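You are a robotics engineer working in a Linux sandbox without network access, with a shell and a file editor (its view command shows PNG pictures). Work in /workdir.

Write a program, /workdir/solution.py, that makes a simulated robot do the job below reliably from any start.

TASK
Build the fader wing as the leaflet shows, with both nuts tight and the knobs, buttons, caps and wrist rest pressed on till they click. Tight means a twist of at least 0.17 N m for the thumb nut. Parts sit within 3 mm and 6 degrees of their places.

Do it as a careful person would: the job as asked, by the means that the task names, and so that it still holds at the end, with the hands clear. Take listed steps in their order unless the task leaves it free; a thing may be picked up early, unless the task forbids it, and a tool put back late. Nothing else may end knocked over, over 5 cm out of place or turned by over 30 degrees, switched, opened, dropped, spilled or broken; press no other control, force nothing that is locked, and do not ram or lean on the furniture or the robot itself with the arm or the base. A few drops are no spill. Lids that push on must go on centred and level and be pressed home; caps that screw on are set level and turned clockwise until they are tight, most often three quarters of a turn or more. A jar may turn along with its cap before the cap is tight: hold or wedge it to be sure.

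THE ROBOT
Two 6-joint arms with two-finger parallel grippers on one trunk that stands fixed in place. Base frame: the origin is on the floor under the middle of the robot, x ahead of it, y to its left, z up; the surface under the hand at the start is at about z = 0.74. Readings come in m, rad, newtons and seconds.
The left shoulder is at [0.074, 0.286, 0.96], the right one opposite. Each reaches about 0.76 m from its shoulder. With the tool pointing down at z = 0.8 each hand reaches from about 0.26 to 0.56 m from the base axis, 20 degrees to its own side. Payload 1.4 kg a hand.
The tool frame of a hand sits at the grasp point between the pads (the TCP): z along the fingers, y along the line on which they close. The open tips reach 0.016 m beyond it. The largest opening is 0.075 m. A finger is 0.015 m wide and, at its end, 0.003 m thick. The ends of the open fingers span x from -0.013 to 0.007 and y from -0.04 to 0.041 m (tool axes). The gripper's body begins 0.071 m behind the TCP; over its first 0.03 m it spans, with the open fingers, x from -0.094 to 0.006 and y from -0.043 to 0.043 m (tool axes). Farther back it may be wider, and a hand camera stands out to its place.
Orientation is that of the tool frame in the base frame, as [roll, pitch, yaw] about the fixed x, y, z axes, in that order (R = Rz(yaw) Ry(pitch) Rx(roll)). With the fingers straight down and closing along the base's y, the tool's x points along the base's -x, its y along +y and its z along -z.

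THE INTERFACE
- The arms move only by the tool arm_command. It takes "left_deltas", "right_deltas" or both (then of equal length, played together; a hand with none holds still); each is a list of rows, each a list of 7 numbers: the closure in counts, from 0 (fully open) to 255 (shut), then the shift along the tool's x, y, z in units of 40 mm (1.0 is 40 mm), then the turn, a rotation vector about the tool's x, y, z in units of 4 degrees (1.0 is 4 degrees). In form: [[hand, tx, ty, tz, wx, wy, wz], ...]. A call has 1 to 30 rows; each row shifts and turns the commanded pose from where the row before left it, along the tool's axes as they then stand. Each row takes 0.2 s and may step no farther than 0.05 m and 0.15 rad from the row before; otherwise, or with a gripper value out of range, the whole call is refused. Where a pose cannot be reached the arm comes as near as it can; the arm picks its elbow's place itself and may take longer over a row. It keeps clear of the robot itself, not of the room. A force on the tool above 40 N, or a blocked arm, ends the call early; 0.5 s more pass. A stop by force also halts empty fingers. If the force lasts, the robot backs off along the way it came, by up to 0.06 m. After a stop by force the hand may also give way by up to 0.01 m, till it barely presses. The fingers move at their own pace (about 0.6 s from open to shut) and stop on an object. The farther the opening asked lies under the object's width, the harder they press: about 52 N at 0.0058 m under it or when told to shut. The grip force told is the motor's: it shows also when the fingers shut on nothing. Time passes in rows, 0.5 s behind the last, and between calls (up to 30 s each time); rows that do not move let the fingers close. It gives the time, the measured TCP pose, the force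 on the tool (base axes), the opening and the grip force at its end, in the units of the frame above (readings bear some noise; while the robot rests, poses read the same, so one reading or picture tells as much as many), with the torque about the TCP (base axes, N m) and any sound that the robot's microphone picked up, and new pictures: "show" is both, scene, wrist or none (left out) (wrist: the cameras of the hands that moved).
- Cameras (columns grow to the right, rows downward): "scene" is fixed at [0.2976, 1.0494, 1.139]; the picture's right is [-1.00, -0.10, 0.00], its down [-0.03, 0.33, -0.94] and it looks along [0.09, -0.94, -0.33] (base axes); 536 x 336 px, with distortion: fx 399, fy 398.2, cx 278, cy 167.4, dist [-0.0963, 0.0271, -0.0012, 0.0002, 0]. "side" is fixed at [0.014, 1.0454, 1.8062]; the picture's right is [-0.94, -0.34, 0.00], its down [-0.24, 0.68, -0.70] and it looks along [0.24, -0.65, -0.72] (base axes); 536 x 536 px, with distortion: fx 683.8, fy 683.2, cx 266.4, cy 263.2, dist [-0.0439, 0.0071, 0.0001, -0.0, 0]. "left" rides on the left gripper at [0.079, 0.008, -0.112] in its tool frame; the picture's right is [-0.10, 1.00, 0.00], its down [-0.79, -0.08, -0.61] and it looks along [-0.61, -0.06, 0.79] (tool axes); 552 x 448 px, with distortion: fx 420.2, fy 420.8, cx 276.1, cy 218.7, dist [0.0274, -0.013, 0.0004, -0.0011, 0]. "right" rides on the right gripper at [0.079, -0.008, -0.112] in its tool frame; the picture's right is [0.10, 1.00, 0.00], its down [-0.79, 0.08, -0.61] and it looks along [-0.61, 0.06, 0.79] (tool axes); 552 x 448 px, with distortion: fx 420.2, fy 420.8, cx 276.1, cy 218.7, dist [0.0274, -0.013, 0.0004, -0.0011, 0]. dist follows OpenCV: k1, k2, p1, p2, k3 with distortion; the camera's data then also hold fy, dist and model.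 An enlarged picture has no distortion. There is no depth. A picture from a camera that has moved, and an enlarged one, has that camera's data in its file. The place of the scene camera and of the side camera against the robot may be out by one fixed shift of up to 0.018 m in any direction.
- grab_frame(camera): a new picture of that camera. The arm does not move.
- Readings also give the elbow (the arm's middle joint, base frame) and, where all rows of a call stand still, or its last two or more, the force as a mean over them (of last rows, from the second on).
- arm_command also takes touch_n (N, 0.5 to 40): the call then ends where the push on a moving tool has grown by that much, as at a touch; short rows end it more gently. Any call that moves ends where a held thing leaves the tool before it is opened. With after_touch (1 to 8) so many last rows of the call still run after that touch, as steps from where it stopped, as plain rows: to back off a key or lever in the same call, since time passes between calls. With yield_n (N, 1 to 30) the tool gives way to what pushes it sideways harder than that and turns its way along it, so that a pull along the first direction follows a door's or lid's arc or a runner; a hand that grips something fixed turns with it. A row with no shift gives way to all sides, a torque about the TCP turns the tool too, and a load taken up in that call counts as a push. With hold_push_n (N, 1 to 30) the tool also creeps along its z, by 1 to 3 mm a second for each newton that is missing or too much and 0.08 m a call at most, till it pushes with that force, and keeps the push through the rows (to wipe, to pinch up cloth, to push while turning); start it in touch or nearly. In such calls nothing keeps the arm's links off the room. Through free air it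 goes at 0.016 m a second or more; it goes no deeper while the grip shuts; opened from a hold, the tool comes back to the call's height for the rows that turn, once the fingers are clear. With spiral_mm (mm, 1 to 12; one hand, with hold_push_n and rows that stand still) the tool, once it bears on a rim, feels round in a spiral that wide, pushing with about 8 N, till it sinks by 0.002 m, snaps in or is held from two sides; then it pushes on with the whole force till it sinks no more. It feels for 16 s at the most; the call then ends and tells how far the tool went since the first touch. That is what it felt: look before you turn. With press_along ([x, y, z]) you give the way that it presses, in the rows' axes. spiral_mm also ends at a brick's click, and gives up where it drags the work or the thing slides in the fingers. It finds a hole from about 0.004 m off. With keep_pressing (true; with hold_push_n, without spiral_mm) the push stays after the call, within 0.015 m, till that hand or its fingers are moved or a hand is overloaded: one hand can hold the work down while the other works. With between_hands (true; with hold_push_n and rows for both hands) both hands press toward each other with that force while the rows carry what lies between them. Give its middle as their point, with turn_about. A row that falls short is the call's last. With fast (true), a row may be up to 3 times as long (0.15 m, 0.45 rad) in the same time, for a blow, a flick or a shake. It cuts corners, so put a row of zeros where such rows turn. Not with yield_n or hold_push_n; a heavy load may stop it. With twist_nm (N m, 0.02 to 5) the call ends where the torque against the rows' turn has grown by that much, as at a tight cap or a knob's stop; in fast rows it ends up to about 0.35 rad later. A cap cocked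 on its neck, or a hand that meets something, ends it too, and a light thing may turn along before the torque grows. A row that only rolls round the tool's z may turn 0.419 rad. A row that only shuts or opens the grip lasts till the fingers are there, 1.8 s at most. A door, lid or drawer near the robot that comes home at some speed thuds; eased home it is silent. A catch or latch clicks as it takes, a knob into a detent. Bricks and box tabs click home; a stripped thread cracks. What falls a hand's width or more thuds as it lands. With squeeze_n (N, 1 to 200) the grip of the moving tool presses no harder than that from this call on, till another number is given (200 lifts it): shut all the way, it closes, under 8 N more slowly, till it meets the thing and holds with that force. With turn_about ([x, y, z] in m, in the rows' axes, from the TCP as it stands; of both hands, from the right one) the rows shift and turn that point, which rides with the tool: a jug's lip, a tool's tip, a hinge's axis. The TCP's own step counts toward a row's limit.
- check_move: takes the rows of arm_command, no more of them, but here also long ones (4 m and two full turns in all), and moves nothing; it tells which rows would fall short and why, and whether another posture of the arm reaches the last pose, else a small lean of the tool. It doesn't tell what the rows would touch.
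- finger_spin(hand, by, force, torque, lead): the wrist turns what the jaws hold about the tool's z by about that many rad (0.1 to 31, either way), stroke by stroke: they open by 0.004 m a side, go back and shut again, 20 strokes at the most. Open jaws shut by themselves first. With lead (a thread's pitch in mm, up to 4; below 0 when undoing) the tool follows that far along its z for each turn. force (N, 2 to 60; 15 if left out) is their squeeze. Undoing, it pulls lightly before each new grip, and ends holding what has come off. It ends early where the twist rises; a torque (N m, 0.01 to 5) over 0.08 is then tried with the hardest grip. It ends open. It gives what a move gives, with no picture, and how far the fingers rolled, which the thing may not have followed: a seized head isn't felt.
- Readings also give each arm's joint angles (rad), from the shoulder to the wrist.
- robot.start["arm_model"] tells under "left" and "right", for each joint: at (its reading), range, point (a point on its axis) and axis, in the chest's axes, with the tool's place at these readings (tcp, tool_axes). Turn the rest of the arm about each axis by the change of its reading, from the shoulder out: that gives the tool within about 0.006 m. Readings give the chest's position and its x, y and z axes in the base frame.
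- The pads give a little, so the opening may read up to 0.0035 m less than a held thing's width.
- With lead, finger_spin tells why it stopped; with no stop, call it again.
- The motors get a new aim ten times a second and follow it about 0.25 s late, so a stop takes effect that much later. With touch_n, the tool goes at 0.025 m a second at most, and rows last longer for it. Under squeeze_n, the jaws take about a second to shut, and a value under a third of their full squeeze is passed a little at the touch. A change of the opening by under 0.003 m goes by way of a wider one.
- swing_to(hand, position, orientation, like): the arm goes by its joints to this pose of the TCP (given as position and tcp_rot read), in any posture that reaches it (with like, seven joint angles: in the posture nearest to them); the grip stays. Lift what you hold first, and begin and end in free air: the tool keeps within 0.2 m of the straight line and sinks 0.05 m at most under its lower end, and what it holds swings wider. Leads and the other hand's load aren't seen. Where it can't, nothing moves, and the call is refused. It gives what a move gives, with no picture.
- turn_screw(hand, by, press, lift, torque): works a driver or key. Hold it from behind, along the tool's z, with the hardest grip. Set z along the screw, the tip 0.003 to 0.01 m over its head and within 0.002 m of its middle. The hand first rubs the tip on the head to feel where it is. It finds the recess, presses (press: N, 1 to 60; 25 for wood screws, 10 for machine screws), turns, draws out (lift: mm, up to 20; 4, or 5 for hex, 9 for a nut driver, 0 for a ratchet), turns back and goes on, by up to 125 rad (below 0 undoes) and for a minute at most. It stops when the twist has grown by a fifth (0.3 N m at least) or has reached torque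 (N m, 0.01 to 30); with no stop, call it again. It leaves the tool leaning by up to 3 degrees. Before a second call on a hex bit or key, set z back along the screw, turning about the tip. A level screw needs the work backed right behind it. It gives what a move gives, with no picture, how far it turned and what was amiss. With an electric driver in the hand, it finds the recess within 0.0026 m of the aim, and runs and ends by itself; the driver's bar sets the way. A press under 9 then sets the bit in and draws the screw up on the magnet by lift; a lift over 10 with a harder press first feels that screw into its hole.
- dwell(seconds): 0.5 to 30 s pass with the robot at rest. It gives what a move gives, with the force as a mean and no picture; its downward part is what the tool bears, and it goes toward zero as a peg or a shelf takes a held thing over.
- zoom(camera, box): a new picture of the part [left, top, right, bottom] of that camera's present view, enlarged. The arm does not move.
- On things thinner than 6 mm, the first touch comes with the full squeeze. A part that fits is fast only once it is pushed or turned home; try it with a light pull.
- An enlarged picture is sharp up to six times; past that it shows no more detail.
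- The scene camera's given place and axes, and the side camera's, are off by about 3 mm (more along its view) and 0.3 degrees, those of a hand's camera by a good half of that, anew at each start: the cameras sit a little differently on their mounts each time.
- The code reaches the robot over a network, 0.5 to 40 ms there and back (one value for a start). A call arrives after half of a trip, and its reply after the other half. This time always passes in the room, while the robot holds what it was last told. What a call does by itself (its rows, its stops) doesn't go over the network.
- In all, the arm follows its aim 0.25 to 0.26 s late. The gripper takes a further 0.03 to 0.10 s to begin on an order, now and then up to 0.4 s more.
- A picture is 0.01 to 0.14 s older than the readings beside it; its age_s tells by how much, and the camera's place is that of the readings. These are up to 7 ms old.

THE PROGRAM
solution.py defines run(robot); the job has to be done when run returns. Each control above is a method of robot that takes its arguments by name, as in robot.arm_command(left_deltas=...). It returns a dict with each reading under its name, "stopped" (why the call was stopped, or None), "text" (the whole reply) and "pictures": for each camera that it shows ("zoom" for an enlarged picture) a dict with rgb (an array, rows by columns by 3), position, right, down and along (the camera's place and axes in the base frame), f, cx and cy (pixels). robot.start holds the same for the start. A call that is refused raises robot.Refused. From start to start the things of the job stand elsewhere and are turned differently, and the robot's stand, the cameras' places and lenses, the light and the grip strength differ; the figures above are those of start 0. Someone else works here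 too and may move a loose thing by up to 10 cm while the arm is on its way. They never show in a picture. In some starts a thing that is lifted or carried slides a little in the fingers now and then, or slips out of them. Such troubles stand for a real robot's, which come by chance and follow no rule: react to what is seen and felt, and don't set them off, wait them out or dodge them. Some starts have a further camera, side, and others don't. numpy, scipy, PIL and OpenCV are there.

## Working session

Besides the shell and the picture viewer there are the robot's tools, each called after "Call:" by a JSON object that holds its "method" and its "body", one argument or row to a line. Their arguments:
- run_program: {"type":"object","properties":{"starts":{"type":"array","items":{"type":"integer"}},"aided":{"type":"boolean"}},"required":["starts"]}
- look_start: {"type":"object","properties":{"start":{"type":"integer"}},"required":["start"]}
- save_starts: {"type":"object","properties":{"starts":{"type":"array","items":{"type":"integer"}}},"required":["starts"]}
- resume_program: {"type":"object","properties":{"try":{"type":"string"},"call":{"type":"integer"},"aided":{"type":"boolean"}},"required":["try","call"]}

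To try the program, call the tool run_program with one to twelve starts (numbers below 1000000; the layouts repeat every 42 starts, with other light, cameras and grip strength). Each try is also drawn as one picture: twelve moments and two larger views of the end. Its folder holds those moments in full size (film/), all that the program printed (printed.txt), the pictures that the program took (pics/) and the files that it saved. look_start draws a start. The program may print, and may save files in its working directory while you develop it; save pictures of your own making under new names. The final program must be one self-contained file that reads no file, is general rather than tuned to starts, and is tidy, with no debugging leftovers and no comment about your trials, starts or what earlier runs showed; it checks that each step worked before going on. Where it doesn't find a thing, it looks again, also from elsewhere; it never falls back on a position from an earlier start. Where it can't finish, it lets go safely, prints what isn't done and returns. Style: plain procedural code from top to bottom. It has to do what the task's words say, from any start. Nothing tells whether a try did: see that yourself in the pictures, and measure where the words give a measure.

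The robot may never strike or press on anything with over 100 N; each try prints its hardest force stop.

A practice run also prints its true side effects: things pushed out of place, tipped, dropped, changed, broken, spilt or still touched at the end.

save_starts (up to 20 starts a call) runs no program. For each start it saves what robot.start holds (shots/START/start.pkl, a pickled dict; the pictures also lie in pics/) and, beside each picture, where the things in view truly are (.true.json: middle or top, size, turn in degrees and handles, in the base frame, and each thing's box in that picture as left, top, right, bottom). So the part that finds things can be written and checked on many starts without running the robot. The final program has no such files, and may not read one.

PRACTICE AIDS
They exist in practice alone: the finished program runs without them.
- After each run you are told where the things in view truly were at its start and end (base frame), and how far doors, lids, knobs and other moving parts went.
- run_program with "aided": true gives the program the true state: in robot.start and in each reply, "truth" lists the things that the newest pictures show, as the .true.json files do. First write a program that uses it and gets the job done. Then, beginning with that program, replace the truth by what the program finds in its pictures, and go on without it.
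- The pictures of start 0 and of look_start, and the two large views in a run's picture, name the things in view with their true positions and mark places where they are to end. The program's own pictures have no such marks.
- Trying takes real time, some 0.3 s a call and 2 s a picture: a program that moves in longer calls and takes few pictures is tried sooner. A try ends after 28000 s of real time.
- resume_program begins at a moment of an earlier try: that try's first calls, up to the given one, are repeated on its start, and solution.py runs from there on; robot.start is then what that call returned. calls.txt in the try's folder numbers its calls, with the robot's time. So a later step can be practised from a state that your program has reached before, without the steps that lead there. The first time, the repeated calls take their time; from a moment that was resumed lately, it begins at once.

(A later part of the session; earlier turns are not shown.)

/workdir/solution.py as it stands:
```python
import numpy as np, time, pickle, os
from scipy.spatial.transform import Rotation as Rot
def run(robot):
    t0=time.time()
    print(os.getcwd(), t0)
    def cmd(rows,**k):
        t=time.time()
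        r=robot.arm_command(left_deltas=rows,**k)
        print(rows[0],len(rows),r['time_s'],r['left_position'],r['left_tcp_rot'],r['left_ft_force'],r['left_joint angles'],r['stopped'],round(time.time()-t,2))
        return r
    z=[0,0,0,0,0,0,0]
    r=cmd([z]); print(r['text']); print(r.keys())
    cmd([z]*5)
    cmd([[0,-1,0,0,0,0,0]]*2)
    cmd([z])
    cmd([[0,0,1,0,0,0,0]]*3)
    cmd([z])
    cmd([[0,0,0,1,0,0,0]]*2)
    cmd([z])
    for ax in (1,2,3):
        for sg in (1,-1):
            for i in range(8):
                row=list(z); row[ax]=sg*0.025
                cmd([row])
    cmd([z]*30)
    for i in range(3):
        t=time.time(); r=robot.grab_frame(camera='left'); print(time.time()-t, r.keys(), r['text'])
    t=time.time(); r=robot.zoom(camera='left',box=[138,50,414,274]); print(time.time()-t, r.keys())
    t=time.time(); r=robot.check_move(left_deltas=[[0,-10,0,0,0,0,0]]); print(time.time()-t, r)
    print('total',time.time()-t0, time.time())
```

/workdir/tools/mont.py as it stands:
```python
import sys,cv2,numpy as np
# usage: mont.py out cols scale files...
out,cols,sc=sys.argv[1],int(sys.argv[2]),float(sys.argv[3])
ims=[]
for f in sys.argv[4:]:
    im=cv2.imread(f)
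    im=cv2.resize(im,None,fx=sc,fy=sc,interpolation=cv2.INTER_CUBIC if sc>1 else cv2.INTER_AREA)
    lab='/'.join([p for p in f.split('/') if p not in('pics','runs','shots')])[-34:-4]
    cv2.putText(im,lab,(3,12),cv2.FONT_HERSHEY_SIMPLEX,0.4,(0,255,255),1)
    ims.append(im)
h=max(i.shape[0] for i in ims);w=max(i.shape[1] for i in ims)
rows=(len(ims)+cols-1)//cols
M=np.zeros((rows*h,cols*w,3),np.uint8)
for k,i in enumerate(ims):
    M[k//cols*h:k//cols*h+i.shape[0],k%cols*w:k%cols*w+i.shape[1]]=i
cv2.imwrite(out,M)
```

```bash
cd /workdir; ls runs; for i in runs/00[4-7]*; do head -1 $i/printed.txt; tail -1 $i/printed.txt; done; cat runs/004*0/printed.txt
```

```text
002_start0
003_start0
004_start0
004_start1
004_start2
004_start3
/workdir/runs/004_start0 1798024675.941672
total 25.359413146972656 1798024701.3010855
/workdir/runs/004_start1 1798024675.6615896
total 24.5259530544281 1798024700.1875432
/workdir/runs/004_start2 1798024676.1167445
total 25.682852745056152 1798024701.7995975
/workdir/runs/004_start3 1798024675.9031396
total 25.3482563495636 1798024701.2513962
/workdir/runs/004_start0 1798024675.941672
[0, 0, 0, 0, 0, 0, 0] 1 0.8 [0.271, 0.0365, 0.9715] [-3.14, 0.009, 3.13] [0.6, -0.1, 0.0] [0.806, 0.36, 0.0, 1.431, 1.344, 1.578, 0.794] None 0.35
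time_s: 0.8
left_position: [0.271, 0.0365, 0.9715]
left_tcp_rot: [-3.14, 0.009, 3.13]
left_ft_force: [0.6, -0.1, 0.0]
left_mean force: [0.15, -0.1, -0.03]
left_moment: [0.0, 0.0, 0.01]
left_gripper_width: 0.0751
left_grip_force: 0.1
left_joint angles: [0.806, 0.36, 0.0, 1.431, 1.344, 1.578, 0.794]
left_elbow: [0.138, 0.218, 1.2069]
right_position: [0.3288, -0.2167, 0.9708]
right_tcp_rot: [3.13, -0.002, -3.14]
right_ft_force: [-0.3, -0.1, -0.1]
right_mean force: [-0.05, 0.43, 0.02]
right_moment: [-0.01, -0.01, 0.02]
right_gripper_width: 0.0751
right_grip_force: 0.0
right_joint angles: [0.255, 0.195, 0.0, 1.648, 1.297, 1.559, 0.253]
right_elbow: [0.1289, -0.2819, 1.2189]
left joints allow a turn about the tool's z of: [2.967, -1.222]
chest position: [0.0002, 0.0, 0.96]
chest axes: [[1.0, 0.0, 0.0], [0.0, 1.0, 0.0], [0.0, 0.0, 1.0]]
dict_keys(['stopped', 'text', 'time_s', 'left_position', 'left_tcp_rot', 'left_ft_force', 'left_mean force', 'left_moment', 'left_gripper_width', 'left_grip_force', 'left_joint angles', 'left_elbow', 'right_position', 'right_tcp_rot', 'right_ft_force', 'right_mean force', 'right_moment', 'right_gripper_width', 'right_grip_force', 'right_joint angles', 'right_elbow', "left joints allow a turn about the tool's z of", 'chest position', 'chest axes', 'truth', 'pictures'])
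[0, 0, 0, 0, 0, 0, 0] 5 2.3 [0.271, 0.0365, 0.9715] [-3.14, 0.009, 3.13] [0.3, 1.6, 0.9] [0.806, 0.36, 0.0, 1.431, 1.344, 1.578, 0.794] None 0.56
[0, -1, 0, 0, 0, 0, 0] 2 3.2 [0.3532, 0.0309, 0.973] [-3.12, 0.038, -3.128] [-2.5, 3.1, -1.7] [0.675, 0.611, 0.0, 1.047, 1.44, 1.58, 0.689] None 0.41
[0, 0, 0, 0, 0, 0, 0] 1 4.0 [0.3502, 0.0358, 0.9745] [-3.137, 0.019, -3.141] [-5.3, 4.2, -3.3] [0.672, 0.614, 0.0, 1.037, 1.471, 1.58, 0.672] None 0.3
[0, 0, 1, 0, 0, 0, 0] 3 5.1 [0.3516, 0.1543, 0.9694] [3.123, -0.012, -3.119] [3.5, -1.9, 2.2] [0.414, 0.38, 0.0, 1.415, 1.367, 1.583, 0.435] None 0.53
[0, 0, 0, 0, 0, 0, 0] 1 5.9 [0.354, 0.1561, 0.9674] [3.126, -0.005, 3.14] [4.4, -1.6, 2.2] [0.408, 0.379, 0.0, 1.422, 1.351, 1.583, 0.407] None 0.54
[0, 0, 0, 1, 0, 0, 0] 2 6.8 [0.3466, 0.1586, 0.902] [3.124, -0.01, 3.14] [-0.8, -0.4, 2.1] [0.41, 0.386, 0.0, 1.677, 1.094, 1.581, 0.408] None 0.39
[0, 0, 0, 0, 0, 0, 0] 1 7.5 [0.3553, 0.1546, 0.8992] [3.14, 0.026, 3.14] [0.9, 0.1, 1.3] [0.41, 0.386, 0.0, 1.681, 1.051, 1.581, 0.408] None 0.29
[0, 0.025, 0, 0, 0, 0, 0] 1 8.3 [0.355, 0.1551, 0.8988] [3.14, 0.024, 3.14] [1.2, -0.8, 1.7] [0.408, 0.386, 0.0, 1.682, 1.051, 1.581, 0.407] None 0.28
[0, 0.025, 0, 0, 0, 0, 0] 1 9.0 [0.3536, 0.1552, 0.8976] [3.138, 0.021, 3.138] [0.7, -0.7, 1.0] [0.41, 0.386, 0.0, 1.688, 1.049, 1.581, 0.407] None 0.29
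[0, 0.025, 0, 0, 0, 0, 0] 1 9.8 [0.3529, 0.1557, 0.8965] [3.138, 0.019, 3.138] [1.9, -1.0, 1.5] [0.41, 0.386, 0.0, 1.693, 1.045, 1.581, 0.407] None 0.3
[0, 0.025, 0, 0, 0, 0, 0] 1 10.5 [0.3518, 0.1561, 0.8957] [3.136, 0.016, 3.138] [2.0, -0.4, 0.9] [0.41, 0.386, 0.0, 1.698, 1.045, 1.581, 0.407] None 0.29
[0, 0.025, 0, 0, 0, 0, 0] 1 11.2 [0.3503, 0.1566, 0.8943] [3.135, 0.012, 3.138] [2.7, -1.1, 1.1] [0.41, 0.386, 0.0, 1.705, 1.044, 1.581, 0.407] None 0.54
[0, 0.025, 0, 0, 0, 0, 0] 1 12.0 [0.3487, 0.157, 0.8927] [3.133, 0.009, 3.136] [1.7, -0.9, 0.6] [0.41, 0.386, 0.0, 1.71, 1.04, 1.581, 0.407] None 0.3
[0, 0.025, 0, 0, 0, 0, 0] 1 12.7 [0.3475, 0.1573, 0.8923] [3.131, 0.005, 3.136] [2.8, -0.6, 1.2] [0.412, 0.386, 0.0, 1.716, 1.04, 1.581, 0.407] None 0.29
[0, 0.025, 0, 0, 0, 0, 0] 1 13.4 [0.3461, 0.1581, 0.8912] [3.13, 0.002, 3.136] [3.5, -1.4, 1.0] [0.412, 0.384, 0.0, 1.721, 1.038, 1.581, 0.407] None 0.31
[0, -0.025, 0, 0, 0, 0, 0] 1 14.2 [0.346, 0.1581, 0.8911] [3.13, 0.0, 3.136] [2.5, -0.9, -0.2] [0.412, 0.384, 0.0, 1.721, 1.04, 1.581, 0.407] None 0.3
[0, -0.025, 0, 0, 0, 0, 0] 1 14.9 [0.346, 0.1581, 0.8911] [3.13, 0.0, 3.136] [0.5, 0.3, -0.1] [0.412, 0.386, 0.0, 1.721, 1.04, 1.581, 0.407] None 0.28
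[0, -0.025, 0, 0, 0, 0, 0] 1 15.7 [0.3461, 0.1582, 0.8911] [3.13, 0.0, 3.136] [0.3, 1.2, -0.3] [0.412, 0.386, 0.0, 1.721, 1.04, 1.581, 0.407] None 0.32
[0, -0.025, 0, 0, 0, 0, 0] 1 16.4 [0.3463, 0.1584, 0.8911] [3.13, 0.0, 3.138] [-1.3, 0.3, -0.9] [0.41, 0.386, 0.0, 1.721, 1.04, 1.581, 0.407] None 0.54
[0, -0.025, 0, 0, 0, 0, 0] 1 17.1 [0.3464, 0.1585, 0.8912] [3.13, 0.0, 3.138] [-0.9, -0.3, -0.2] [0.41, 0.386, 0.0, 1.721, 1.04, 1.581, 0.407] None 0.28
[0, -0.025, 0, 0, 0, 0, 0] 1 17.9 [0.3466, 0.1587, 0.8911] [3.13, 0.0, 3.138] [-2.5, 0.9, -0.6] [0.41, 0.386, 0.0, 1.719, 1.04, 1.581, 0.407] None 0.29
[0, -0.025, 0, 0, 0, 0, 0] 1 18.6 [0.3468, 0.1589, 0.8911] [3.13, 0.0, 3.138] [-3.1, 0.4, -1.3] [0.408, 0.386, 0.0, 1.719, 1.04, 1.581, 0.407] None 0.29
[0, -0.025, 0, 0, 0, 0, 0] 1 19.4 [0.3481, 0.1584, 0.8918] [3.131, 0.004, 3.138] [-3.5, 1.4, -0.7] [0.408, 0.386, 0.0, 1.714, 1.04, 1.581, 0.407] None 0.29
[0, 0, 0.025, 0, 0, 0, 0] 1 20.1 [0.3485, 0.1588, 0.8919] [3.131, 0.005, 3.136] [-3.4, 0.3, -0.8] [0.408, 0.387, 0.0, 1.714, 1.04, 1.581, 0.403] None 0.3
[0, 0, 0.025, 0, 0, 0, 0] 1 20.8 [0.3486, 0.1588, 0.892] [3.131, 0.005, 3.136] [-3.9, 1.1, 0.0] [0.408, 0.387, 0.0, 1.714, 1.04, 1.581, 0.403] None 0.3
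[0, 0, 0.025, 0, 0, 0, 0] 1 21.6 [0.349, 0.1593, 0.8922] [3.131, 0.005, 3.135] [-2.9, -0.3, -1.4] [0.407, 0.387, 0.0, 1.714, 1.04, 1.581, 0.4] None 0.54
[0, 0, 0.025, 0, 0, 0, 0] 1 22.3 [0.3492, 0.1595, 0.8922] [3.131, 0.005, 3.135] [-2.5, 0.5, -0.6] [0.405, 0.387, 0.0, 1.714, 1.04, 1.581, 0.398] None 0.31
[0, 0, 0.025, 0, 0, 0, 0] 1 23.1 [0.3496, 0.1605, 0.8921] [3.131, 0.005, 3.135] [-2.3, 0.5, -0.8] [0.401, 0.387, 0.0, 1.712, 1.04, 1.581, 0.396] None 0.3
[0, 0, 0.025, 0, 0, 0, 0] 1 23.8 [0.3501, 0.1613, 0.8921] [3.131, 0.005, 3.135] [-1.7, 0.8, -0.1] [0.398, 0.387, 0.0, 1.712, 1.04, 1.581, 0.393] None 0.3
[0, 0, 0.025, 0, 0, 0, 0] 1 24.5 [0.3504, 0.1618, 0.8921] [3.131, 0.005, 3.135] [-1.1, -0.1, -0.5] [0.396, 0.387, 0.0, 1.712, 1.04, 1.581, 0.391] None 0.28
[0, 0, 0.025, 0, 0, 0, 0] 1 25.3 [0.351, 0.1636, 0.8921] [3.131, 0.005, 3.135] [-1.6, 0.3, -0.4] [0.393, 0.387, 0.0, 1.712, 1.04, 1.581, 0.386] None 0.28
[0, 0, -0.025, 0, 0, 0, 0] 1 26.0 [0.351, 0.1636, 0.8922] [3.131, 0.005, 3.135] [-0.9, -0.3, 0.1] [0.393, 0.387, 0.0, 1.712, 1.04, 1.581, 0.386] None 0.28
[0, 0, -0.025, 0, 0, 0, 0] 1 26.8 [0.3509, 0.1634, 0.8922] [3.133, 0.005, 3.135] [-1.4, -0.3, -0.5] [0.393, 0.387, 0.0, 1.712, 1.04, 1.581, 0.386] None 0.52
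[0, 0, -0.025, 0, 0, 0, 0] 1 27.5 [0.351, 0.1629, 0.8922] [3.133, 0.005, 3.133] [-1.3, 0.3, -0.3] [0.394, 0.387, 0.0, 1.712, 1.04, 1.581, 0.386] None 0.29
[0, 0, -0.025, 0, 0, 0, 0] 1 28.2 [0.3503, 0.1622, 0.8924] [3.133, 0.005, 3.131] [-2.3, 0.3, 0.4] [0.396, 0.387, 0.0, 1.712, 1.04, 1.581, 0.386] None 0.28
[0, 0, -0.025, 0, 0, 0, 0] 1 29.0 [0.3502, 0.162, 0.8925] [3.133, 0.005, 3.13] [-1.1, 1.4, -0.8] [0.398, 0.387, 0.0, 1.712, 1.04, 1.581, 0.386] None 0.28
[0, 0, -0.025, 0, 0, 0, 0] 1 29.7 [0.3502, 0.1618, 0.8925] [3.133, 0.005, 3.13] [-3.0, 1.5, 0.0] [0.398, 0.387, 0.0, 1.712, 1.04, 1.581, 0.386] None 0.32
[0, 0, -0.025, 0, 0, 0, 0] 1 30.4 [0.3504, 0.1611, 0.8925] [3.133, 0.007, 3.127] [-2.6, 1.2, -0.7] [0.4, 0.387, 0.0, 1.712, 1.04, 1.581, 0.386] None 0.29
[0, 0, -0.025, 0, 0, 0, 0] 1 31.2 [0.3503, 0.1607, 0.8926] [3.133, 0.007, 3.127] [-3.1, 2.6, -1.3] [0.401, 0.387, 0.0, 1.712, 1.04, 1.581, 0.387] None 0.29
[0, 0, 0, 0.025, 0, 0, 0] 1 31.9 [0.3501, 0.1602, 0.8925] [3.133, 0.007, 3.126] [-1.9, 1.8, -0.7] [0.403, 0.387, 0.0, 1.71, 1.04, 1.581, 0.387] None 0.53
[0, 0, 0, 0.025, 0, 0, 0] 1 32.7 [0.3502, 0.1602, 0.8925] [3.133, 0.007, 3.126] [-2.1, 1.8, -0.4] [0.403, 0.387, 0.0, 1.71, 1.04, 1.581, 0.387] None 0.29
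[0, 0, 0, 0.025, 0, 0, 0] 1 33.4 [0.3503, 0.1601, 0.8924] [3.133, 0.007, 3.126] [-2.9, 1.7, 0.2] [0.403, 0.387, 0.0, 1.71, 1.04, 1.581, 0.387] None 0.3
[0, 0, 0, 0.025, 0, 0, 0] 1 34.1 [0.3506, 0.1602, 0.8923] [3.133, 0.009, 3.126] [-2.6, 2.2, -0.6] [0.403, 0.387, 0.0, 1.71, 1.038, 1.581, 0.387] None 0.28
[0, 0, 0, 0.025, 0, 0, 0] 1 34.9 [0.3514, 0.1597, 0.8921] [3.135, 0.012, 3.126] [-2.3, 0.7, 1.1] [0.403, 0.387, 0.0, 1.71, 1.035, 1.581, 0.387] None 0.29
[0, 0, 0, 0.025, 0, 0, 0] 1 35.6 [0.352, 0.1592, 0.8919] [3.136, 0.016, 3.126] [-1.0, 0.2, 1.5] [0.403, 0.387, 0.0, 1.71, 1.03, 1.581, 0.387] None 0.28
[0, 0, 0, 0.025, 0, 0, 0] 1 36.4 [0.353, 0.1588, 0.8913] [3.138, 0.017, 3.126] [-1.1, -0.2, 1.2] [0.403, 0.389, 0.0, 1.71, 1.026, 1.581, 0.387] None 0.29
[0, 0, 0, 0.025, 0, 0, 0] 1 37.1 [0.3534, 0.1588, 0.8904] [3.138, 0.017, 3.126] [-1.1, 0.4, 1.5] [0.403, 0.393, 0.0, 1.71, 1.023, 1.581, 0.387] None 0.56
[0, 0, 0, -0.025, 0, 0, 0] 1 37.8 [0.3534, 0.1588, 0.8904] [3.138, 0.017, 3.126] [-0.6, 0.6, 0.7] [0.403, 0.393, 0.0, 1.71, 1.023, 1.581, 0.387] None 0.31
[0, 0, 0, -0.025, 0, 0, 0] 1 38.6 [0.3534, 0.1587, 0.8904] [3.138, 0.017, 3.126] [-1.3, 0.4, 0.0] [0.403, 0.393, 0.0, 1.71, 1.023, 1.581, 0.387] None 0.3
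[0, 0, 0, -0.025, 0, 0, 0] 1 39.3 [0.3534, 0.1587, 0.8904] [3.138, 0.017, 3.126] [-2.5, 0.9, -0.4] [0.403, 0.393, 0.0, 1.71, 1.023, 1.581, 0.387] None 0.3
[0, 0, 0, -0.025, 0, 0, 0] 1 40.1 [0.3534, 0.1587, 0.8904] [3.138, 0.017, 3.126] [-2.7, 1.0, 0.2] [0.403, 0.393, 0.0, 1.71, 1.023, 1.581, 0.387] None 0.32
[0, 0, 0, -0.025, 0, 0, 0] 1 40.8 [0.3533, 0.1587, 0.8904] [3.138, 0.017, 3.124] [-2.0, 0.8, 0.1] [0.403, 0.393, 0.0, 1.71, 1.025, 1.581, 0.387] None 0.3
[0, 0, 0, -0.025, 0, 0, 0] 1 41.5 [0.3533, 0.1587, 0.8904] [3.138, 0.017, 3.124] [-1.6, 1.3, -1.3] [0.403, 0.393, 0.0, 1.71, 1.025, 1.581, 0.387] None 0.3
[0, 0, 0, -0.025, 0, 0, 0] 1 42.3 [0.3533, 0.1587, 0.8905] [3.138, 0.017, 3.124] [-3.9, 0.9, -1.1] [0.403, 0.393, 0.0, 1.71, 1.025, 1.581, 0.387] None 0.62
[0, 0, 0, -0.025, 0, 0, 0] 1 43.0 [0.3533, 0.1587, 0.8906] [3.138, 0.017, 3.124] [-3.3, 1.3, -2.0] [0.403, 0.393, 0.0, 1.71, 1.025, 1.581, 0.387] None 0.29
[0, 0, 0, 0, 0, 0, 0] 30 49.5 [0.353, 0.1583, 0.8911] [3.136, 0.016, 3.124] [-2.4, 2.5, -1.0] [0.405, 0.393, 0.0, 1.709, 1.028, 1.581, 0.387] None 2.06
1.334843635559082 dict_keys(['stopped', 'text', 'taken', 'truth', 'pictures']) taken
1.0775701999664307 dict_keys(['stopped', 'text', 'taken', 'truth', 'pictures']) taken
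0.769679069519043 dict_keys(['stopped', 'text', 'taken', 'truth', 'pictures']) taken
0.6443359851837158 dict_keys(['stopped', 'text', '2.01 times; it has an f, cx and cy of its own', 'truth', 'pictures'])
0.17424249649047852 {'stopped': None, 'text': 'left hand would fall short: row 1 (row 1: joint 4 at its end (1 is at the shoulder); short by 0.254 m and 0.0 rad; no clear posture reaches the last pose from here)', 'left hand would fall short': 'row 1 (row 1: joint 4 at its end (1 is at the shoulder); short by 0.254 m and 0.0 rad; no clear posture reaches the last pose from here)', 'truth': [{'name': 'fader wing chassis', 'centre': [0.39, 0.18, 0.775], 'size': [0.238, 0.25, 0.052], 'yaw': -90.0, 'tilt': 0, 'foot_top_z': [0.749, 0.801]}, {'name': 'face plate', 'centre': [0.425, 0.45, 0.758], 'size': [0.212, 0.219, 0.019], 'yaw': -90.0, 'tilt': 0, 'foot_top_z': [0.749, 0.768]}, {'name': 'motor fader', 'centre': [0.475, 0.005, 0.768], 'size': [0.016, 0.11, 0.037], 'yaw': -88.0, 'tilt': 0, 'foot_top_z': [0.749, 0.786]}, {'name': 'motor fader', 'centre': [0.465, -0.279, 0.759], 'size': [0.016, 0.11, 0.037], 'yaw': 71.0, 'tilt': 0, 'foot_top_z': [0.74, 0.777]}, {'name': 'motor fader', 'centre': [0.579, -0.201, 0.759], 'size': [0.016, 0.11, 0.037], 'yaw': -175.0, 'tilt': 0, 'foot_top_z': [0.74, 0.777]}, {'name': 'motor fader', 'centre': [0.474, -0.147, 0.768], 'size': [0.016, 0.11, 0.037], 'yaw': 93.0, 'tilt': 0, 'foot_top_z': [0.749, 0.786]}, {'name': 'wrist rest', 'centre': [0.238, 0.448, 0.759], 'size': [0.2, 0.026, 0.021], 'yaw': 88.0, 'tilt': 0, 'foot_top_z': [0.749, 0.77]}, {'name': 'fader cap', 'centre': [0.203, -0.089, 0.747], 'size': [0.013, 0.024, 0.014], 'yaw': 30.0, 'tilt': 0, 'foot_top_z': [0.74, 0.754]}, {'name': 'mute button', 'centre': [0.377, -0.288, 0.746], 'size':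 [0.016, 0.016, 0.013], 'yaw': 91.0, 'tilt': 0, 'foot_top_z': [0.74, 0.753]}, {'name': 'green knob', 'centre': [0.542, 0.066, 0.758], 'size': [0.017, 0.016, 0.019], 'yaw': 139.0, 'tilt': 0, 'foot_top_z': [0.749, 0.768]}, {'name': 'fader cap', 'centre': [0.486, -0.195, 0.756], 'size': [0.013, 0.024, 0.014], 'yaw': -175.0, 'tilt': 0, 'foot_top_z': [0.749, 0.763]}, {'name': 'mute button', 'centre': [0.204, 0.151, 0.746], 'size': [0.016, 0.016, 0.013], 'yaw': 92.0, 'tilt': 0, 'foot_top_z': [0.74, 0.753]}, {'name': 'red knob', 'centre': [0.199, -0.188, 0.749], 'size': [0.017, 0.016, 0.019], 'yaw': 101.0, 'tilt': 0, 'foot_top_z': [0.74, 0.759]}, {'name': 'fader cap', 'centre': [0.375, -0.105, 0.756], 'size': [0.013, 0.024, 0.014], 'yaw': -82.0, 'tilt': 0, 'foot_top_z': [0.749, 0.763]}, {'name': 'mute button', 'centre': [0.535, -0.057, 0.755], 'size': [0.016, 0.016, 0.013], 'yaw': 6.0, 'tilt': 0, 'foot_top_z': [0.749, 0.762]}, {'name': 'blue knob', 'centre': [0.204, 0.043, 0.749], 'size': [0.017, 0.016, 0.019], 'yaw': 126.0, 'tilt': 0, 'foot_top_z': [0.74, 0.759]}], 'pictures': {}}
total 25.359413146972656 1798024701.3010855
```

```bash
cd /workdir; mkdir -p exp
cat > exp/base.py <<'E'
import numpy as np, time, pickle, cv2
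from scipy.spatial.transform import Rotation as Rot
LOG=[]
def log(*a):
    with open('log.txt','a') as f: print(*a,file=f)
np.set_printoptions(precision=4,suppress=True,linewidth=200)
BASE={'left':np.array([.06,.3,.96]),'right':np.array([.06,-.3,.96])}
L0,L1,L2,BEND,L3,L4=.02,.264,np.hypot(.245,.06),np.arctan2(.06,.245),.0739,.1663
def rx(a): c,s=np.cos(a),np.sin(a); return np.array([[1,0,0],[0,c,-s],[0,s,c]])
def ry(a): c,s=np.cos(a),np.sin(a); return np.array([[c,0,s],[0,1,0],[-s,0,c]])
def rz(a): c,s=np.cos(a),np.sin(a); return np.array([[c,-s,0],[s,c,0],[0,0,1]])
def pose(R=np.eye(3),p=(0,0,0)):
    T=np.eye(4);T[:3,:3]=R;T[:3,3]=p;return T
inv=np.linalg.inv
def fk(h,q):
    a,b,c=q[1],q[1]+q[2]-BEND,q[1]+q[2]+q[3]
    w=np.array([L0+L1*np.sin(a)+L2*np.sin(b)+L3*np.sin(c),0,L1*np.cos(a)+L2*np.cos(b)+L3*np.cos(c)])
    R=rz(q[0])@ry(c)@rx(q[4])@rz(q[5])
    return pose(R,BASE[h]+rz(q[0])@w+L4*R[:,2])
def ik(h,T):
    w=T[:3,3]-L4*T[:3,2]-BASE[h]
    q0=np.arctan2(w[1],w[0]); M=rz(-q0)@T[:3,:3]
    c=np.arctan2(M[0,2],M[2,2])%(2*np.pi); q4=-np.arcsin(M[1,2]); q5=np.arctan2(M[1,0],M[1,1])
    r=np.hypot(w[0],w[1])-L0-L3*np.sin(c); z=w[2]-L3*np.cos(c)
    e=np.arccos(np.clip((r*r+z*z-L1*L1-L2*L2)/(2*L1*L2),-1,1))
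    a=np.arctan2(r,z)-np.arctan2(L2*np.sin(e),L1+L2*np.cos(e))
    return np.array([q0,a,e+BEND,c-a-e-BEND,q4,q5])
def read(r,h): return pose(Rot.from_euler('xyz',r[h+'_tcp_rot']).as_matrix(),r[h+'_position'])
def down(yaw=0,lean=0,side=0): return rz(np.radians(yaw))@ry(np.pi-np.radians(lean))@rx(np.radians(side))
S={}
def init(robot):
    S['robot']=robot; S['last']=robot.start
    S['cmd']={h:read(robot.start,h) for h in BASE}; S['grip']={h:0 for h in BASE}
    S['mount']={}
    for h in BASE:
        m=robot.start['arm_model'][h]; p=robot.start['pictures'][h]
        S['mount'][h]=inv(read(robot.start,h))@campose(p)
    S['n']=0
def campose(p): return pose(Rot.from_matrix(np.c_[p['right'],p['down'],p['along']]).as_matrix(),p['position'])
def send(h,Ts,grip=None,**k):
    if grip is not None: S['grip'][h]=grip
    for i in range(0,len(Ts),30):
        rows=[]
        for T in Ts[i:i+30]:
            D=inv(S['cmd'][h])@T; S['cmd'][h]=T
            rows.append([S['grip'][h]]+list(map(float,D[:3,3]/.04))+list(map(float,Rot.from_matrix(D[:3,:3]).as_rotvec(degrees=True)/4)))
        r=S['robot'].arm_command(**{h+'_deltas':rows},**k); S['last']=r; S['n']+=1
        LOG.append(dict(kind='move',n=S['n'],h=h,cmd=S['cmd'][h],r={a:b for a,b in r.items() if a not in('pictures','text','truth')}))
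        if r['stopped']: log('stopped',S['n'],r['stopped']); break
    return r
def line(A,B,step=.03,turn=.12):
    v=Rot.from_matrix(A[:3,:3].T@B[:3,:3]).as_rotvec(); d=B[:3,3]-A[:3,3]
    n=int(max(np.linalg.norm(d)/step,np.linalg.norm(v)/turn))+1
    return [pose(A[:3,:3]@Rot.from_rotvec(v*s).as_matrix(),A[:3,3]+d*s) for s in np.arange(1,n+1)/n]
def go(h,T,hold=3,**k): return send(h,line(S['cmd'][h],T)+[T]*hold,**k)
def swing(h,T):
    r=S['robot'].swing_to(hand=h,position=list(map(float,T[:3,3])),orientation=list(map(float,Rot.from_matrix(T[:3,:3]).as_euler('xyz'))))
    S['cmd'][h]=T; S['last']=r; S['n']+=1
    return r
def snap(cam,box=None,tag=''):
    r=S['robot'].zoom(camera=cam,box=[float(b) for b in box]) if box is not None else S['robot'].grab_frame(camera=cam)
    S['n']+=1
    p=list(r['pictures'].values())[0]
    LOG.append(dict(kind='pic',n=S['n'],cam=cam,tag=tag,p=p,truth=r.get('truth'),cmd=dict(S['cmd']),r={a:b for a,b in S['last'].items() if a not in('pictures','text','truth')}))
    return p
def zoom_at(cam,P,times,tag=''):
    p=S['robot'].start['pictures'][cam]
    C=read(S['last'],cam)@S['mount'][cam] if cam in BASE else campose(p)
    v=(inv(C)@np.r_[P,1])[:3]; H,W=p['rgb'].shape[:2]
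    w,hh=W/times/2,H/times/2
    u=np.clip(p['f']*v[0]/v[2]+p['cx'],w,W-w); t=np.clip(p['f']*v[1]/v[2]+p['cy'],hh,H-hh)
    return snap(cam,[u-w,t-hh,u+w,t+hh],tag)
def run(robot):
    init(robot)
    try: main(robot)
    finally: pickle.dump(dict(log=LOG,start=robot.start),open('log.pkl','wb'))
E
cat > exp/e2.py <<'E'
def main(robot):
    h='left'
    for hh in BASE: log(ik(hh,read(robot.start,hh)),robot.start['arm_model'][hh]['at'])
    def err(T,tag):
        M=read(S['last'],h); log(tag,'dq(mrad)',(1000*(ik(h,M)-ik(h,T))).round(1),'dp',(1000*(M[:3,3]-T[:3,3])).round(1),S['last'].get(h+'_mean force'),S['last']['time_s'])
    def dither(T,amps,B=np.array([.012,.012,.012,.02,.02,.02])):
        q=ik(h,T)
        return [fk(h,q+a*B) for a in amps]
    for T in (pose(down(),(.42,.2,.85)),pose(down(60),(.3,.05,.85)),pose(down(-30),(.52,.3,.85))):
        go(h,T); err(T,'go')
        send(h,dither(T,[1.6,-1.4,1.2,-1,.85,-.7,.55,-.4,.25,-.1,0,0,0])); err(T,'dith1')
        send(h,dither(T,[-1.6,1.4,-1.2,1,-.85,.7,-.55,.4,-.25,.1,0,0,0])); err(T,'dith1-')
        send(h,dither(T,np.repeat([1.6,-1.4,1.2,-1,.85,-.7,.55,-.4,.25,-.1,0,0],2))); err(T,'dith2')
        send(h,dither(T,-np.repeat([1.6,-1.4,1.2,-1,.85,-.7,.55,-.4,.25,-.1,0,0],2))); err(T,'dith2-')
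        for sg in (1,-1,1,-1):
            send(h,dither(T,sg*np.array([2,3,3,2.4,1.8,1.3,.9,.6,.35,.15,0,0,0]))); err(T,'from %d'%sg)
        r=swing(h,T); err(T,'swing')
    q=ik(h,T); B=np.array([.012,.012,.012,.02,.02,.02])
    for a in list(np.arange(1,9)*.25)+list(2-np.arange(1,17)*.25):
        U=fk(h,q+a*B); send(h,[U]*3); err(T,'%.2f'%a)
    log(r['text'])
E
cat exp/base.py exp/e2.py > solution.py
```

```text
(no output)
```

Call:
{"method": "run_program", "body": {
  "starts": [0,1],
  "aided": true
}}

```text
start 0: the program ran to its end; ended at 128 s after 54 calls; force stops 0; side effects: none; picture: runs/005_start0/film.png
truly, at the start (base frame, m): fader wing chassis middle [0.39, 0.18, 0.775], turned -90.0 degrees; face plate middle [0.425, 0.45, 0.758], turned -90.0 degrees; motor fader middle [0.475, 0.005, 0.768], turned -88.0 degrees; motor fader middle [0.465, -0.279, 0.759], turned 71.0 degrees; motor fader middle [0.579, -0.201, 0.759], turned -175.0 degrees; motor fader middle [0.474, -0.147, 0.768], turned 93.0 degrees; wrist rest middle [0.238, 0.448, 0.759], turned 88.0 degrees; fader cap middle [0.203, -0.089, 0.747], turned 30.0 degrees; mute button middle [0.377, -0.288, 0.746], turned 91.0 degrees; green knob middle [0.542, 0.066, 0.758], turned 139.0 degrees; fader cap middle [0.486, -0.195, 0.756], turned -175.0 degrees; mute button middle [0.204, 0.151, 0.746], turned 92.0 degrees; red knob middle [0.199, -0.188, 0.749], turned 101.0 degrees; fader cap middle [0.375, -0.105, 0.756], turned -82.0 degrees; mute button middle [0.535, -0.057, 0.755], turned 6.0 degrees; blue knob middle [0.204, 0.043, 0.749], turned 126.0 degrees
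truly, at the end (base frame, m): fader wing chassis middle [0.39, 0.18, 0.775], turned -90.0 degrees; face plate middle [0.425, 0.45, 0.758], turned -90.0 degrees; motor fader middle [0.475, 0.005, 0.768], turned -88.0 degrees; motor fader middle [0.465, -0.279, 0.759], turned 71.0 degrees; motor fader middle [0.579, -0.201, 0.759], turned -175.0 degrees; motor fader middle [0.474, -0.147, 0.768], turned 93.0 degrees; wrist rest middle [0.238, 0.448, 0.759], turned 88.0 degrees; fader cap middle [0.203, -0.089, 0.747], turned 30.0 degrees; mute button middle [0.377, -0.288, 0.746], turned 91.0 degrees; green knob middle [0.542, 0.066, 0.758], turned 139.0 degrees; fader cap middle [0.486, -0.195, 0.756], turned -175.0 degrees; mute button middle [0.204, 0.151, 0.746], turned 92.0 degrees; red knob middle [0.199, -0.188, 0.749], turned 101.0 degrees; fader cap middle [0.375, -0.105, 0.756], turned -82.0 degrees; mute button middle [0.535, -0.057, 0.755], turned 6.0 degrees; blue knob middle [0.204, 0.043, 0.749], turned 126.0 degrees

start 1: the program ran to its end; ended at 126 s after 54 calls; force stops 0; side effects: none; picture: runs/005_start1/film.png
truly, at the start (base frame, m): fader wing chassis middle [0.44, 0.18, 0.775], turned -90.0 degrees; face plate middle [0.474, 0.45, 0.758], turned -90.0 degrees; motor fader middle [0.525, 0.005, 0.768], turned -88.0 degrees; motor fader middle [0.525, -0.05, 0.768], turned -93.0 degrees; motor fader middle [0.525, -0.105, 0.768], turned -89.0 degrees; motor fader middle [0.59, -0.217, 0.768], turned 151.0 degrees; wrist rest middle [0.312, 0.431, 0.759], turned 95.0 degrees; fader cap middle [0.262, -0.122, 0.746], turned -59.0 degrees; mute button middle [0.61, -0.136, 0.75], turned 89.0 degrees;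 green knob middle [0.523, -0.286, 0.749], turned 104.0 degrees; fader cap middle [0.455, -0.155, 0.756], turned -164.0 degrees; mute button middle [0.4, -0.245, 0.746], turned -121.0 degrees; red knob middle [0.519, -0.207, 0.758], turned -109.0 degrees; fader cap middle [0.377, -0.153, 0.756], turned 86.0 degrees; mute button middle [0.262, -0.173, 0.746], turned -10.0 degrees; blue knob middle [0.614, -0.09, 0.749], turned 18.0 degrees
truly, at the end (base frame, m): fader wing chassis middle [0.44, 0.18, 0.775], turned -90.0 degrees; face plate middle [0.474, 0.45, 0.758], turned -90.0 degrees; motor fader middle [0.525, 0.005, 0.768], turned -88.0 degrees; motor fader middle [0.525, -0.05, 0.768], turned -93.0 degrees; motor fader middle [0.525, -0.105, 0.768], turned -89.0 degrees; motor fader middle [0.59, -0.217, 0.768], turned 151.0 degrees; wrist rest middle [0.312, 0.431, 0.759], turned 95.0 degrees; fader cap middle [0.262, -0.122, 0.746], turned -59.0 degrees; mute button middle [0.61, -0.136, 0.75], turned 89.0 degrees; green knob middle [0.523, -0.286, 0.749], turned 104.0 degrees; fader cap middle [0.455, -0.155, 0.756], turned -164.0 degrees; mute button middle [0.4, -0.245, 0.746], turned -121.0 degrees; red knob middle [0.519, -0.207, 0.758], turned -109.0 degrees; fader cap middle [0.377, -0.153, 0.756], turned 86.0 degrees; mute button middle [0.262, -0.173, 0.746], turned -10.0 degrees; blue knob middle [0.614, -0.09, 0.749], turned 18.0 degrees
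```

```bash
cd /workdir; head -58 runs/005_start0/log.txt; sed -n 3,22p runs/005_start1/log.txt
```

```text
[-0.8988  0.2444  1.5842  1.3068 -0.0066 -0.8872] [0.80564, 0.36024, 0.0, 1.431, 1.34321, 1.5769, 0.7936]
[ 0.2944  0.0345  1.8274  1.2782 -0.0117  0.2908] [0.25534, 0.19478, 0.0, 1.64777, 1.29713, 1.5591, 0.25255]
go dq(mrad) [ -5.1 -18.9  16.   13.2 -10.1 -13.7] dp [-6.4  1.6  3. ] [-5.29, 1.13, -0.35] 3.0
dith1 dq(mrad) [-0.3 -6.2  9.7 10.5  2.2 -0.7] dp [-5.1  0.9  0. ] [-2.38, 0.02, -0.19] 6.1
dith1- dq(mrad) [-1.  -4.6  1.5  7.4 -0.5 -2.6] dp [-1.8  0.2  1.3] [-0.92, 0.4, 0.23] 9.3
dith2 dq(mrad) [-0.8 -5.5  5.3  0.7  1.8  0.8] dp [-1.5 -0.2  0.7] [-1.01, 0.1, -0.11] 14.6
dith2- dq(mrad) [-0.4 -4.1  4.5 -2.4  3.2  3.2] dp [-0.7 -0.5  0.4] [0.05, 0.18, 0.15] 19.9
from 1 dq(mrad) [ 7.6 20.1 14.  16.3 12.7 13.6] dp [-10.5   3.6 -10. ] [-1.11, 1.27, -1.9] 23.1
from -1 dq(mrad) [ -7.4 -20.8  -5.7 -16.7  -8.8 -10.7] dp [ 7.5 -3.5  8.9] [-0.44, -0.39, 1.25] 26.2
from 1 dq(mrad) [ 7.  19.4 15.  14.7 13.6 13.9] dp [-10.5   3.2 -10. ] [-1.01, 0.82, -1.84] 29.4
from -1 dq(mrad) [ -8.7 -17.4 -10.9 -15.4 -11.  -12. ] dp [ 8.5 -3.9  8.9] [0.32, -0.8, 1.56] 32.5
swing dq(mrad) [ -6.6 -17.3 -10.3 -14.2 -10.4  -9.9] dp [ 8.2 -3.1  8.7] None 33.2
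go dq(mrad) [  4.8  22.  -12.3  14.8   3.7  11.4] dp [-0.4  1.9 -4.4] [3.43, -2.43, -0.22] 36.2
dith1 dq(mrad) [ 3.1 15.1 -4.5  5.   2.3  6.7] dp [-0.4  1.4 -3.9] [2.21, -1.5, -0.58] 39.3
dith1- dq(mrad) [ 0.5  9.2 -6.7  1.   1.  -0.8] dp [ 0.8 -0.8 -1.5] [1.28, -0.89, -0.21] 42.5
dith2 dq(mrad) [-1.3  4.6  4.  -1.3  2.1 -4.7] dp [-1.7  0.6 -2.4] [0.65, -0.62, -0.53] 47.8
dith2- dq(mrad) [-0.7 -2.   5.6 -2.   0.4  0.9] dp [-1.1  0.7 -0.6] [-0.55, 0.35, 0.05] 53.1
from 1 dq(mrad) [ 3.3 16.8 19.2  9.4 17.9 10.5] dp [-9.   6.7 -9.5] [0.66, 0.38, -2.05] 56.3
from -1 dq(mrad) [ -8.7 -17.7  -8.3  -9.6 -16.  -11.7] dp [ 4.6 -5.4  7.8] [-1.04, 0.04, 1.4] 59.4
from 1 dq(mrad) [ 1.3 15.6 22.  10.6 15.6  8.3] dp [-10.    7.3  -9.7] [0.55, 0.5, -1.68] 62.6
from -1 dq(mrad) [ -8.3 -18.8  -8.2 -12.7 -19.4 -14.1] dp [ 5.7 -5.5  8.2] [-0.74, -0.78, 1.32] 65.7
swing dq(mrad) [ -6.1 -18.8  -6.8 -14.6 -17.4 -12.1] dp [ 6.  -5.2  7.9] None 66.5
go dq(mrad) [ -3.4 -24.9  22.4 -13.8  -8.8 -15.4] dp [-0.5 -0.1  5.4] [-8.19, 0.38, -1.21] 70.4
dith1 dq(mrad) [ -0.3 -17.6  11.9  -6.5   2.9  -2.3] dp [ 0.  -0.6  4.8] [-6.29, 0.09, -0.56] 73.5
dith1- dq(mrad) [ -0.7 -21.9   1.6  -6.9  -1.2  -2.8] dp [ 3.5 -0.1  9.3] [-1.61, -0.07, 0.75] 76.7
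dith2 dq(mrad) [  1.4 -11.2   2.1   1.2   0.4   1.4] dp [0.3 0.6 4.4] [-4.06, 0.37, -0.15] 82.0
dith2- dq(mrad) [-0.7 -9.7  1.9  1.7 -0.6 -0.7] dp [ 0.1 -0.2  3.8] [-3.92, 0.28, -0.44] 87.4
from 1 dq(mrad) [ 6.1  7.   3.6 22.8 11.1 12.9] dp [-7.3  0.9 -3.8] [-5.35, 0.5, -0.92] 90.5
from -1 dq(mrad) [ -7.1   0.1  -8.  -12.9  -8.5 -12.2] dp [ 5.4 -1.9  2. ] [4.32, -1.02, 1.08] 93.6
from 1 dq(mrad) [ 5.8  6.3  6.7 16.4 12.3 12.8] dp [-6.6  0.6 -4.3] [-3.78, 0.58, -1.45] 96.8
from -1 dq(mrad) [ -7.7   0.   -4.3 -15.7  -9.  -12.8] dp [ 5.  -2.1  1.1] [3.02, -0.34, 0.29] 99.9
swing dq(mrad) [ -7.7   0.   -4.3 -15.7  -9.  -12.8] dp [ 5.  -2.1  1.1] None 100.7
0.25 dq(mrad) [ -5.3  -0.4  10.9 -14.7  -7.5  -7.3] dp [ 0.4 -1.2 -2.5] [4.94, -0.48, 0.89] 101.8
0.50 dq(mrad) [ 2.3  4.6  2.8 -3.8  2.1  4.3] dp [-0.4  0.7 -2.7] [2.03, -0.7, 0.31] 102.9
0.75 dq(mrad) [ 2.5  4.1 10.2 -3.9  3.9  5.5] dp [-2.5  0.5 -4.3] [4.13, 0.0, 1.16] 104.2
1.00 dq(mrad) [ 3.3  4.9  8.5  4.9  7.3 10.3] dp [-4.2  0.3 -4.2] [2.28, -0.73, 1.0] 105.3
1.25 dq(mrad) [ 7.6  6.2  8.8 12.2 12.4 14.6] dp [-6.2  1.4 -4.8] [2.2, -0.48, 0.95] 106.5
1.50 dq(mrad) [11.9  7.2 14.3 14.6 23.4 16. ] dp [-8.5  1.5 -6.5] [2.88, -0.88, 1.08] 107.6
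1.75 dq(mrad) [14.4  7.7 13.4 22.6 25.7 22.4] dp [-10.2   2.2  -6.4] [1.46, -0.73, 1.03] 108.7
2.00 dq(mrad) [17.2  7.2 18.5 22.  27.7 30.2] dp [-11.5   3.1  -7.4] [1.99, -0.47, 1.26] 109.9
1.75 dq(mrad) [16.6  7.7 20.5 22.1 28.4 28.6] dp [-12.2   2.7  -8.1] [2.28, -0.47, 0.94] 111.0
1.50 dq(mrad) [16.2 10.5 15.7 25.9 27.4 28.1] dp [-12.    2.7  -8.1] [0.1, 0.02, 0.56] 112.2
1.25 dq(mrad) [15.5 11.4 14.  26.6 27.3 29.4] dp [-11.8   2.4  -8.1] [-4.39, 0.39, -0.15] 113.3
1.00 dq(mrad) [13.4  9.9 16.1 22.7 25.9 27.3] dp [-11.3   1.7  -8. ] [-2.33, 0.28, -0.18] 114.5
0.75 dq(mrad) [12.5 10.7 14.4 23.7 25.9 26.5] dp [-11.1   1.3  -7.9] [-2.58, 0.27, -0.58] 115.6
0.50 dq(mrad) [11.3 11.  12.8 23.8 24.4 23.2] dp [-10.7   1.   -7.7] [-3.92, 0.5, -0.95] 116.7
0.25 dq(mrad) [ 9.2  8.9  4.7 21.4 13.6 16.1] dp [-7.5  1.9 -4.9] [-5.0, 0.63, -0.78] 117.9
0.00 dq(mrad) [ 9.   7.5  6.6 18.  13.  12.9] dp [-7.1  1.9 -4.8] [-3.74, 0.76, -0.89] 119.0
-0.25 dq(mrad) [ 6.1  6.6  4.7 12.  10.2  6.1] dp [-5.   1.1 -4. ] [-4.33, 0.47, -1.27] 120.1
-0.50 dq(mrad) [  0.2   5.6 -11.1  11.7   0.6   2.2] dp [-0.2  0.   0.3] [-4.35, 0.78, -0.95] 121.3
-0.75 dq(mrad) [ -0.4   6.3 -13.6  11.5  -2.8  -2.4] dp [0.5 0.3 0.6] [-4.67, 0.67, -1.32] 122.4
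-1.00 dq(mrad) [ -4.9   0.8 -13.9   4.3  -9.5  -7.9] dp [ 2.9 -0.7  3.1] [-4.13, 0.84, -1.16] 123.6
-1.25 dq(mrad) [ -7.9   1.3 -14.8   0.5 -12.9 -14.8] dp [ 4.  -1.5  3.1] [-3.16, 0.57, -0.99] 124.7
-1.50 dq(mrad) [-10.8   1.  -13.6  -9.5 -19.4 -20.7] dp [ 6.1 -1.8  3. ] [-1.96, 0.33, -1.17] 125.8
-1.75 dq(mrad) [-13.6  -1.1 -17.5 -13.  -24.3 -20.5] dp [ 8.3 -2.3  5. ] [-3.08, 0.61, -1.74] 127.0
-2.00 dq(mrad) [-16.6  -2.9 -26.3 -23.9 -28.7 -26.7] dp [13.6 -3.1  8.2] [-1.59, 0.18, -1.38] 128.1
time_s: 100.7
left_position: [0.525, 0.2979, 0.8511]
go dq(mrad) [-10.4 -20.6  22.8   5.6  -8.8 -12. ] dp [-7.3 -0.4  2. ] [-5.09, 1.15, -0.18] 3.0
dith1 dq(mrad) [ -5.8 -10.1  12.5   0.4   1.2  -2.3] dp [-3.8 -1.4  0.7] [-3.06, 0.03, 0.3] 6.0
dith1- dq(mrad) [-2.7 -9.9  6.9 -4.7  1.6  0.9] dp [-0.5 -1.2  1.9] [-2.01, 0.49, -0.07] 9.2
dith2 dq(mrad) [-1.4 -0.5  6.4 -1.3  1.9  0.2] dp [-2.  -0.3 -1.3] [0.06, -0.12, -0.14] 14.4
dith2- dq(mrad) [-2.5  0.2  4.  -1.8  2.3 -2.9] dp [-1.3 -1.  -1. ] [-1.29, 0.28, -0.32] 19.8
from 1 dq(mrad) [ 7.2 12.5 12.9 10.9 11.3 12. ] dp [-8.   3.  -7.2] [-1.35, 0.96, -1.23] 22.9
from -1 dq(mrad) [-10.2 -13.   -6.2 -17.1 -11.1  -9.4] dp [ 6.8 -4.   6.2] [0.63, -0.63, 1.43] 26.0
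from 1 dq(mrad) [ 7.6 16.4 15.1 11.9 12.  14.4] dp [-9.4  3.4 -9. ] [-1.19, 0.99, -1.47] 29.1
from -1 dq(mrad) [ -7.1 -14.7  -8.4 -14.4  -6.9  -5.3] dp [ 7.2 -3.6  7.3] [0.28, -0.37, 1.24] 32.2
swing dq(mrad) [ -7.  -14.9  -7.7 -12.   -6.1  -5.3] dp [ 6.4 -3.5  7.2] None 32.9
go dq(mrad) [  2.6  22.7 -16.1  10.9   2.8  11.2] dp [ 0.7 -0.1 -3.8] [3.57, -2.34, -0.06] 35.8
dith1 dq(mrad) [ 2.8 18.2 -0.9  2.6  5.6  4.5] dp [-1.6  1.7 -5.7] [2.34, -1.71, -0.77] 38.9
dith1- dq(mrad) [-0.5 14.6 -4.3  0.5  1.  -1.9] dp [-0.4 -0.1 -3.8] [1.17, -1.11, -0.58] 42.0
dith2 dq(mrad) [-2.5  2.5 -3.6  3.2 -1.5 -2.9] dp [-0.3 -0.6  0. ] [-0.11, 0.39, -0.45] 47.3
dith2- dq(mrad) [ 0.4 -0.1  3.3  3.7 -0.1  2. ] dp [-1.3  1.6 -0.7] [-1.39, 2.03, -0.61] 52.6
from 1 dq(mrad) [ 3.4 17.4 13.8  7.  13.9  7.3] dp [-6.8  5.4 -8.6] [1.23, -0.03, -1.5] 55.7
from -1 dq(mrad) [ -6.1 -20.1  -3.1 -11.9 -10.3  -4.3] dp [ 3.9 -4.7  7.4] [-1.13, 0.03, 1.28] 58.8
from 1 dq(mrad) [ 5.4 25.7 11.8 15.7 16.2  5.5] dp [ -8.2   7.3 -10.7] [0.26, 0.84, -2.3] 61.9
from -1 dq(mrad) [ -7.5 -20.1  -8.2 -10.7 -14.8  -7.5] dp [ 5.1 -5.6  8.6] [-0.68, -0.5, 1.54] 65.0
swing dq(mrad) [ -7.3 -19.2  -9.1  -9.8 -14.4  -6.4] dp [ 5.1 -5.6  8.5] None 65.7
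```

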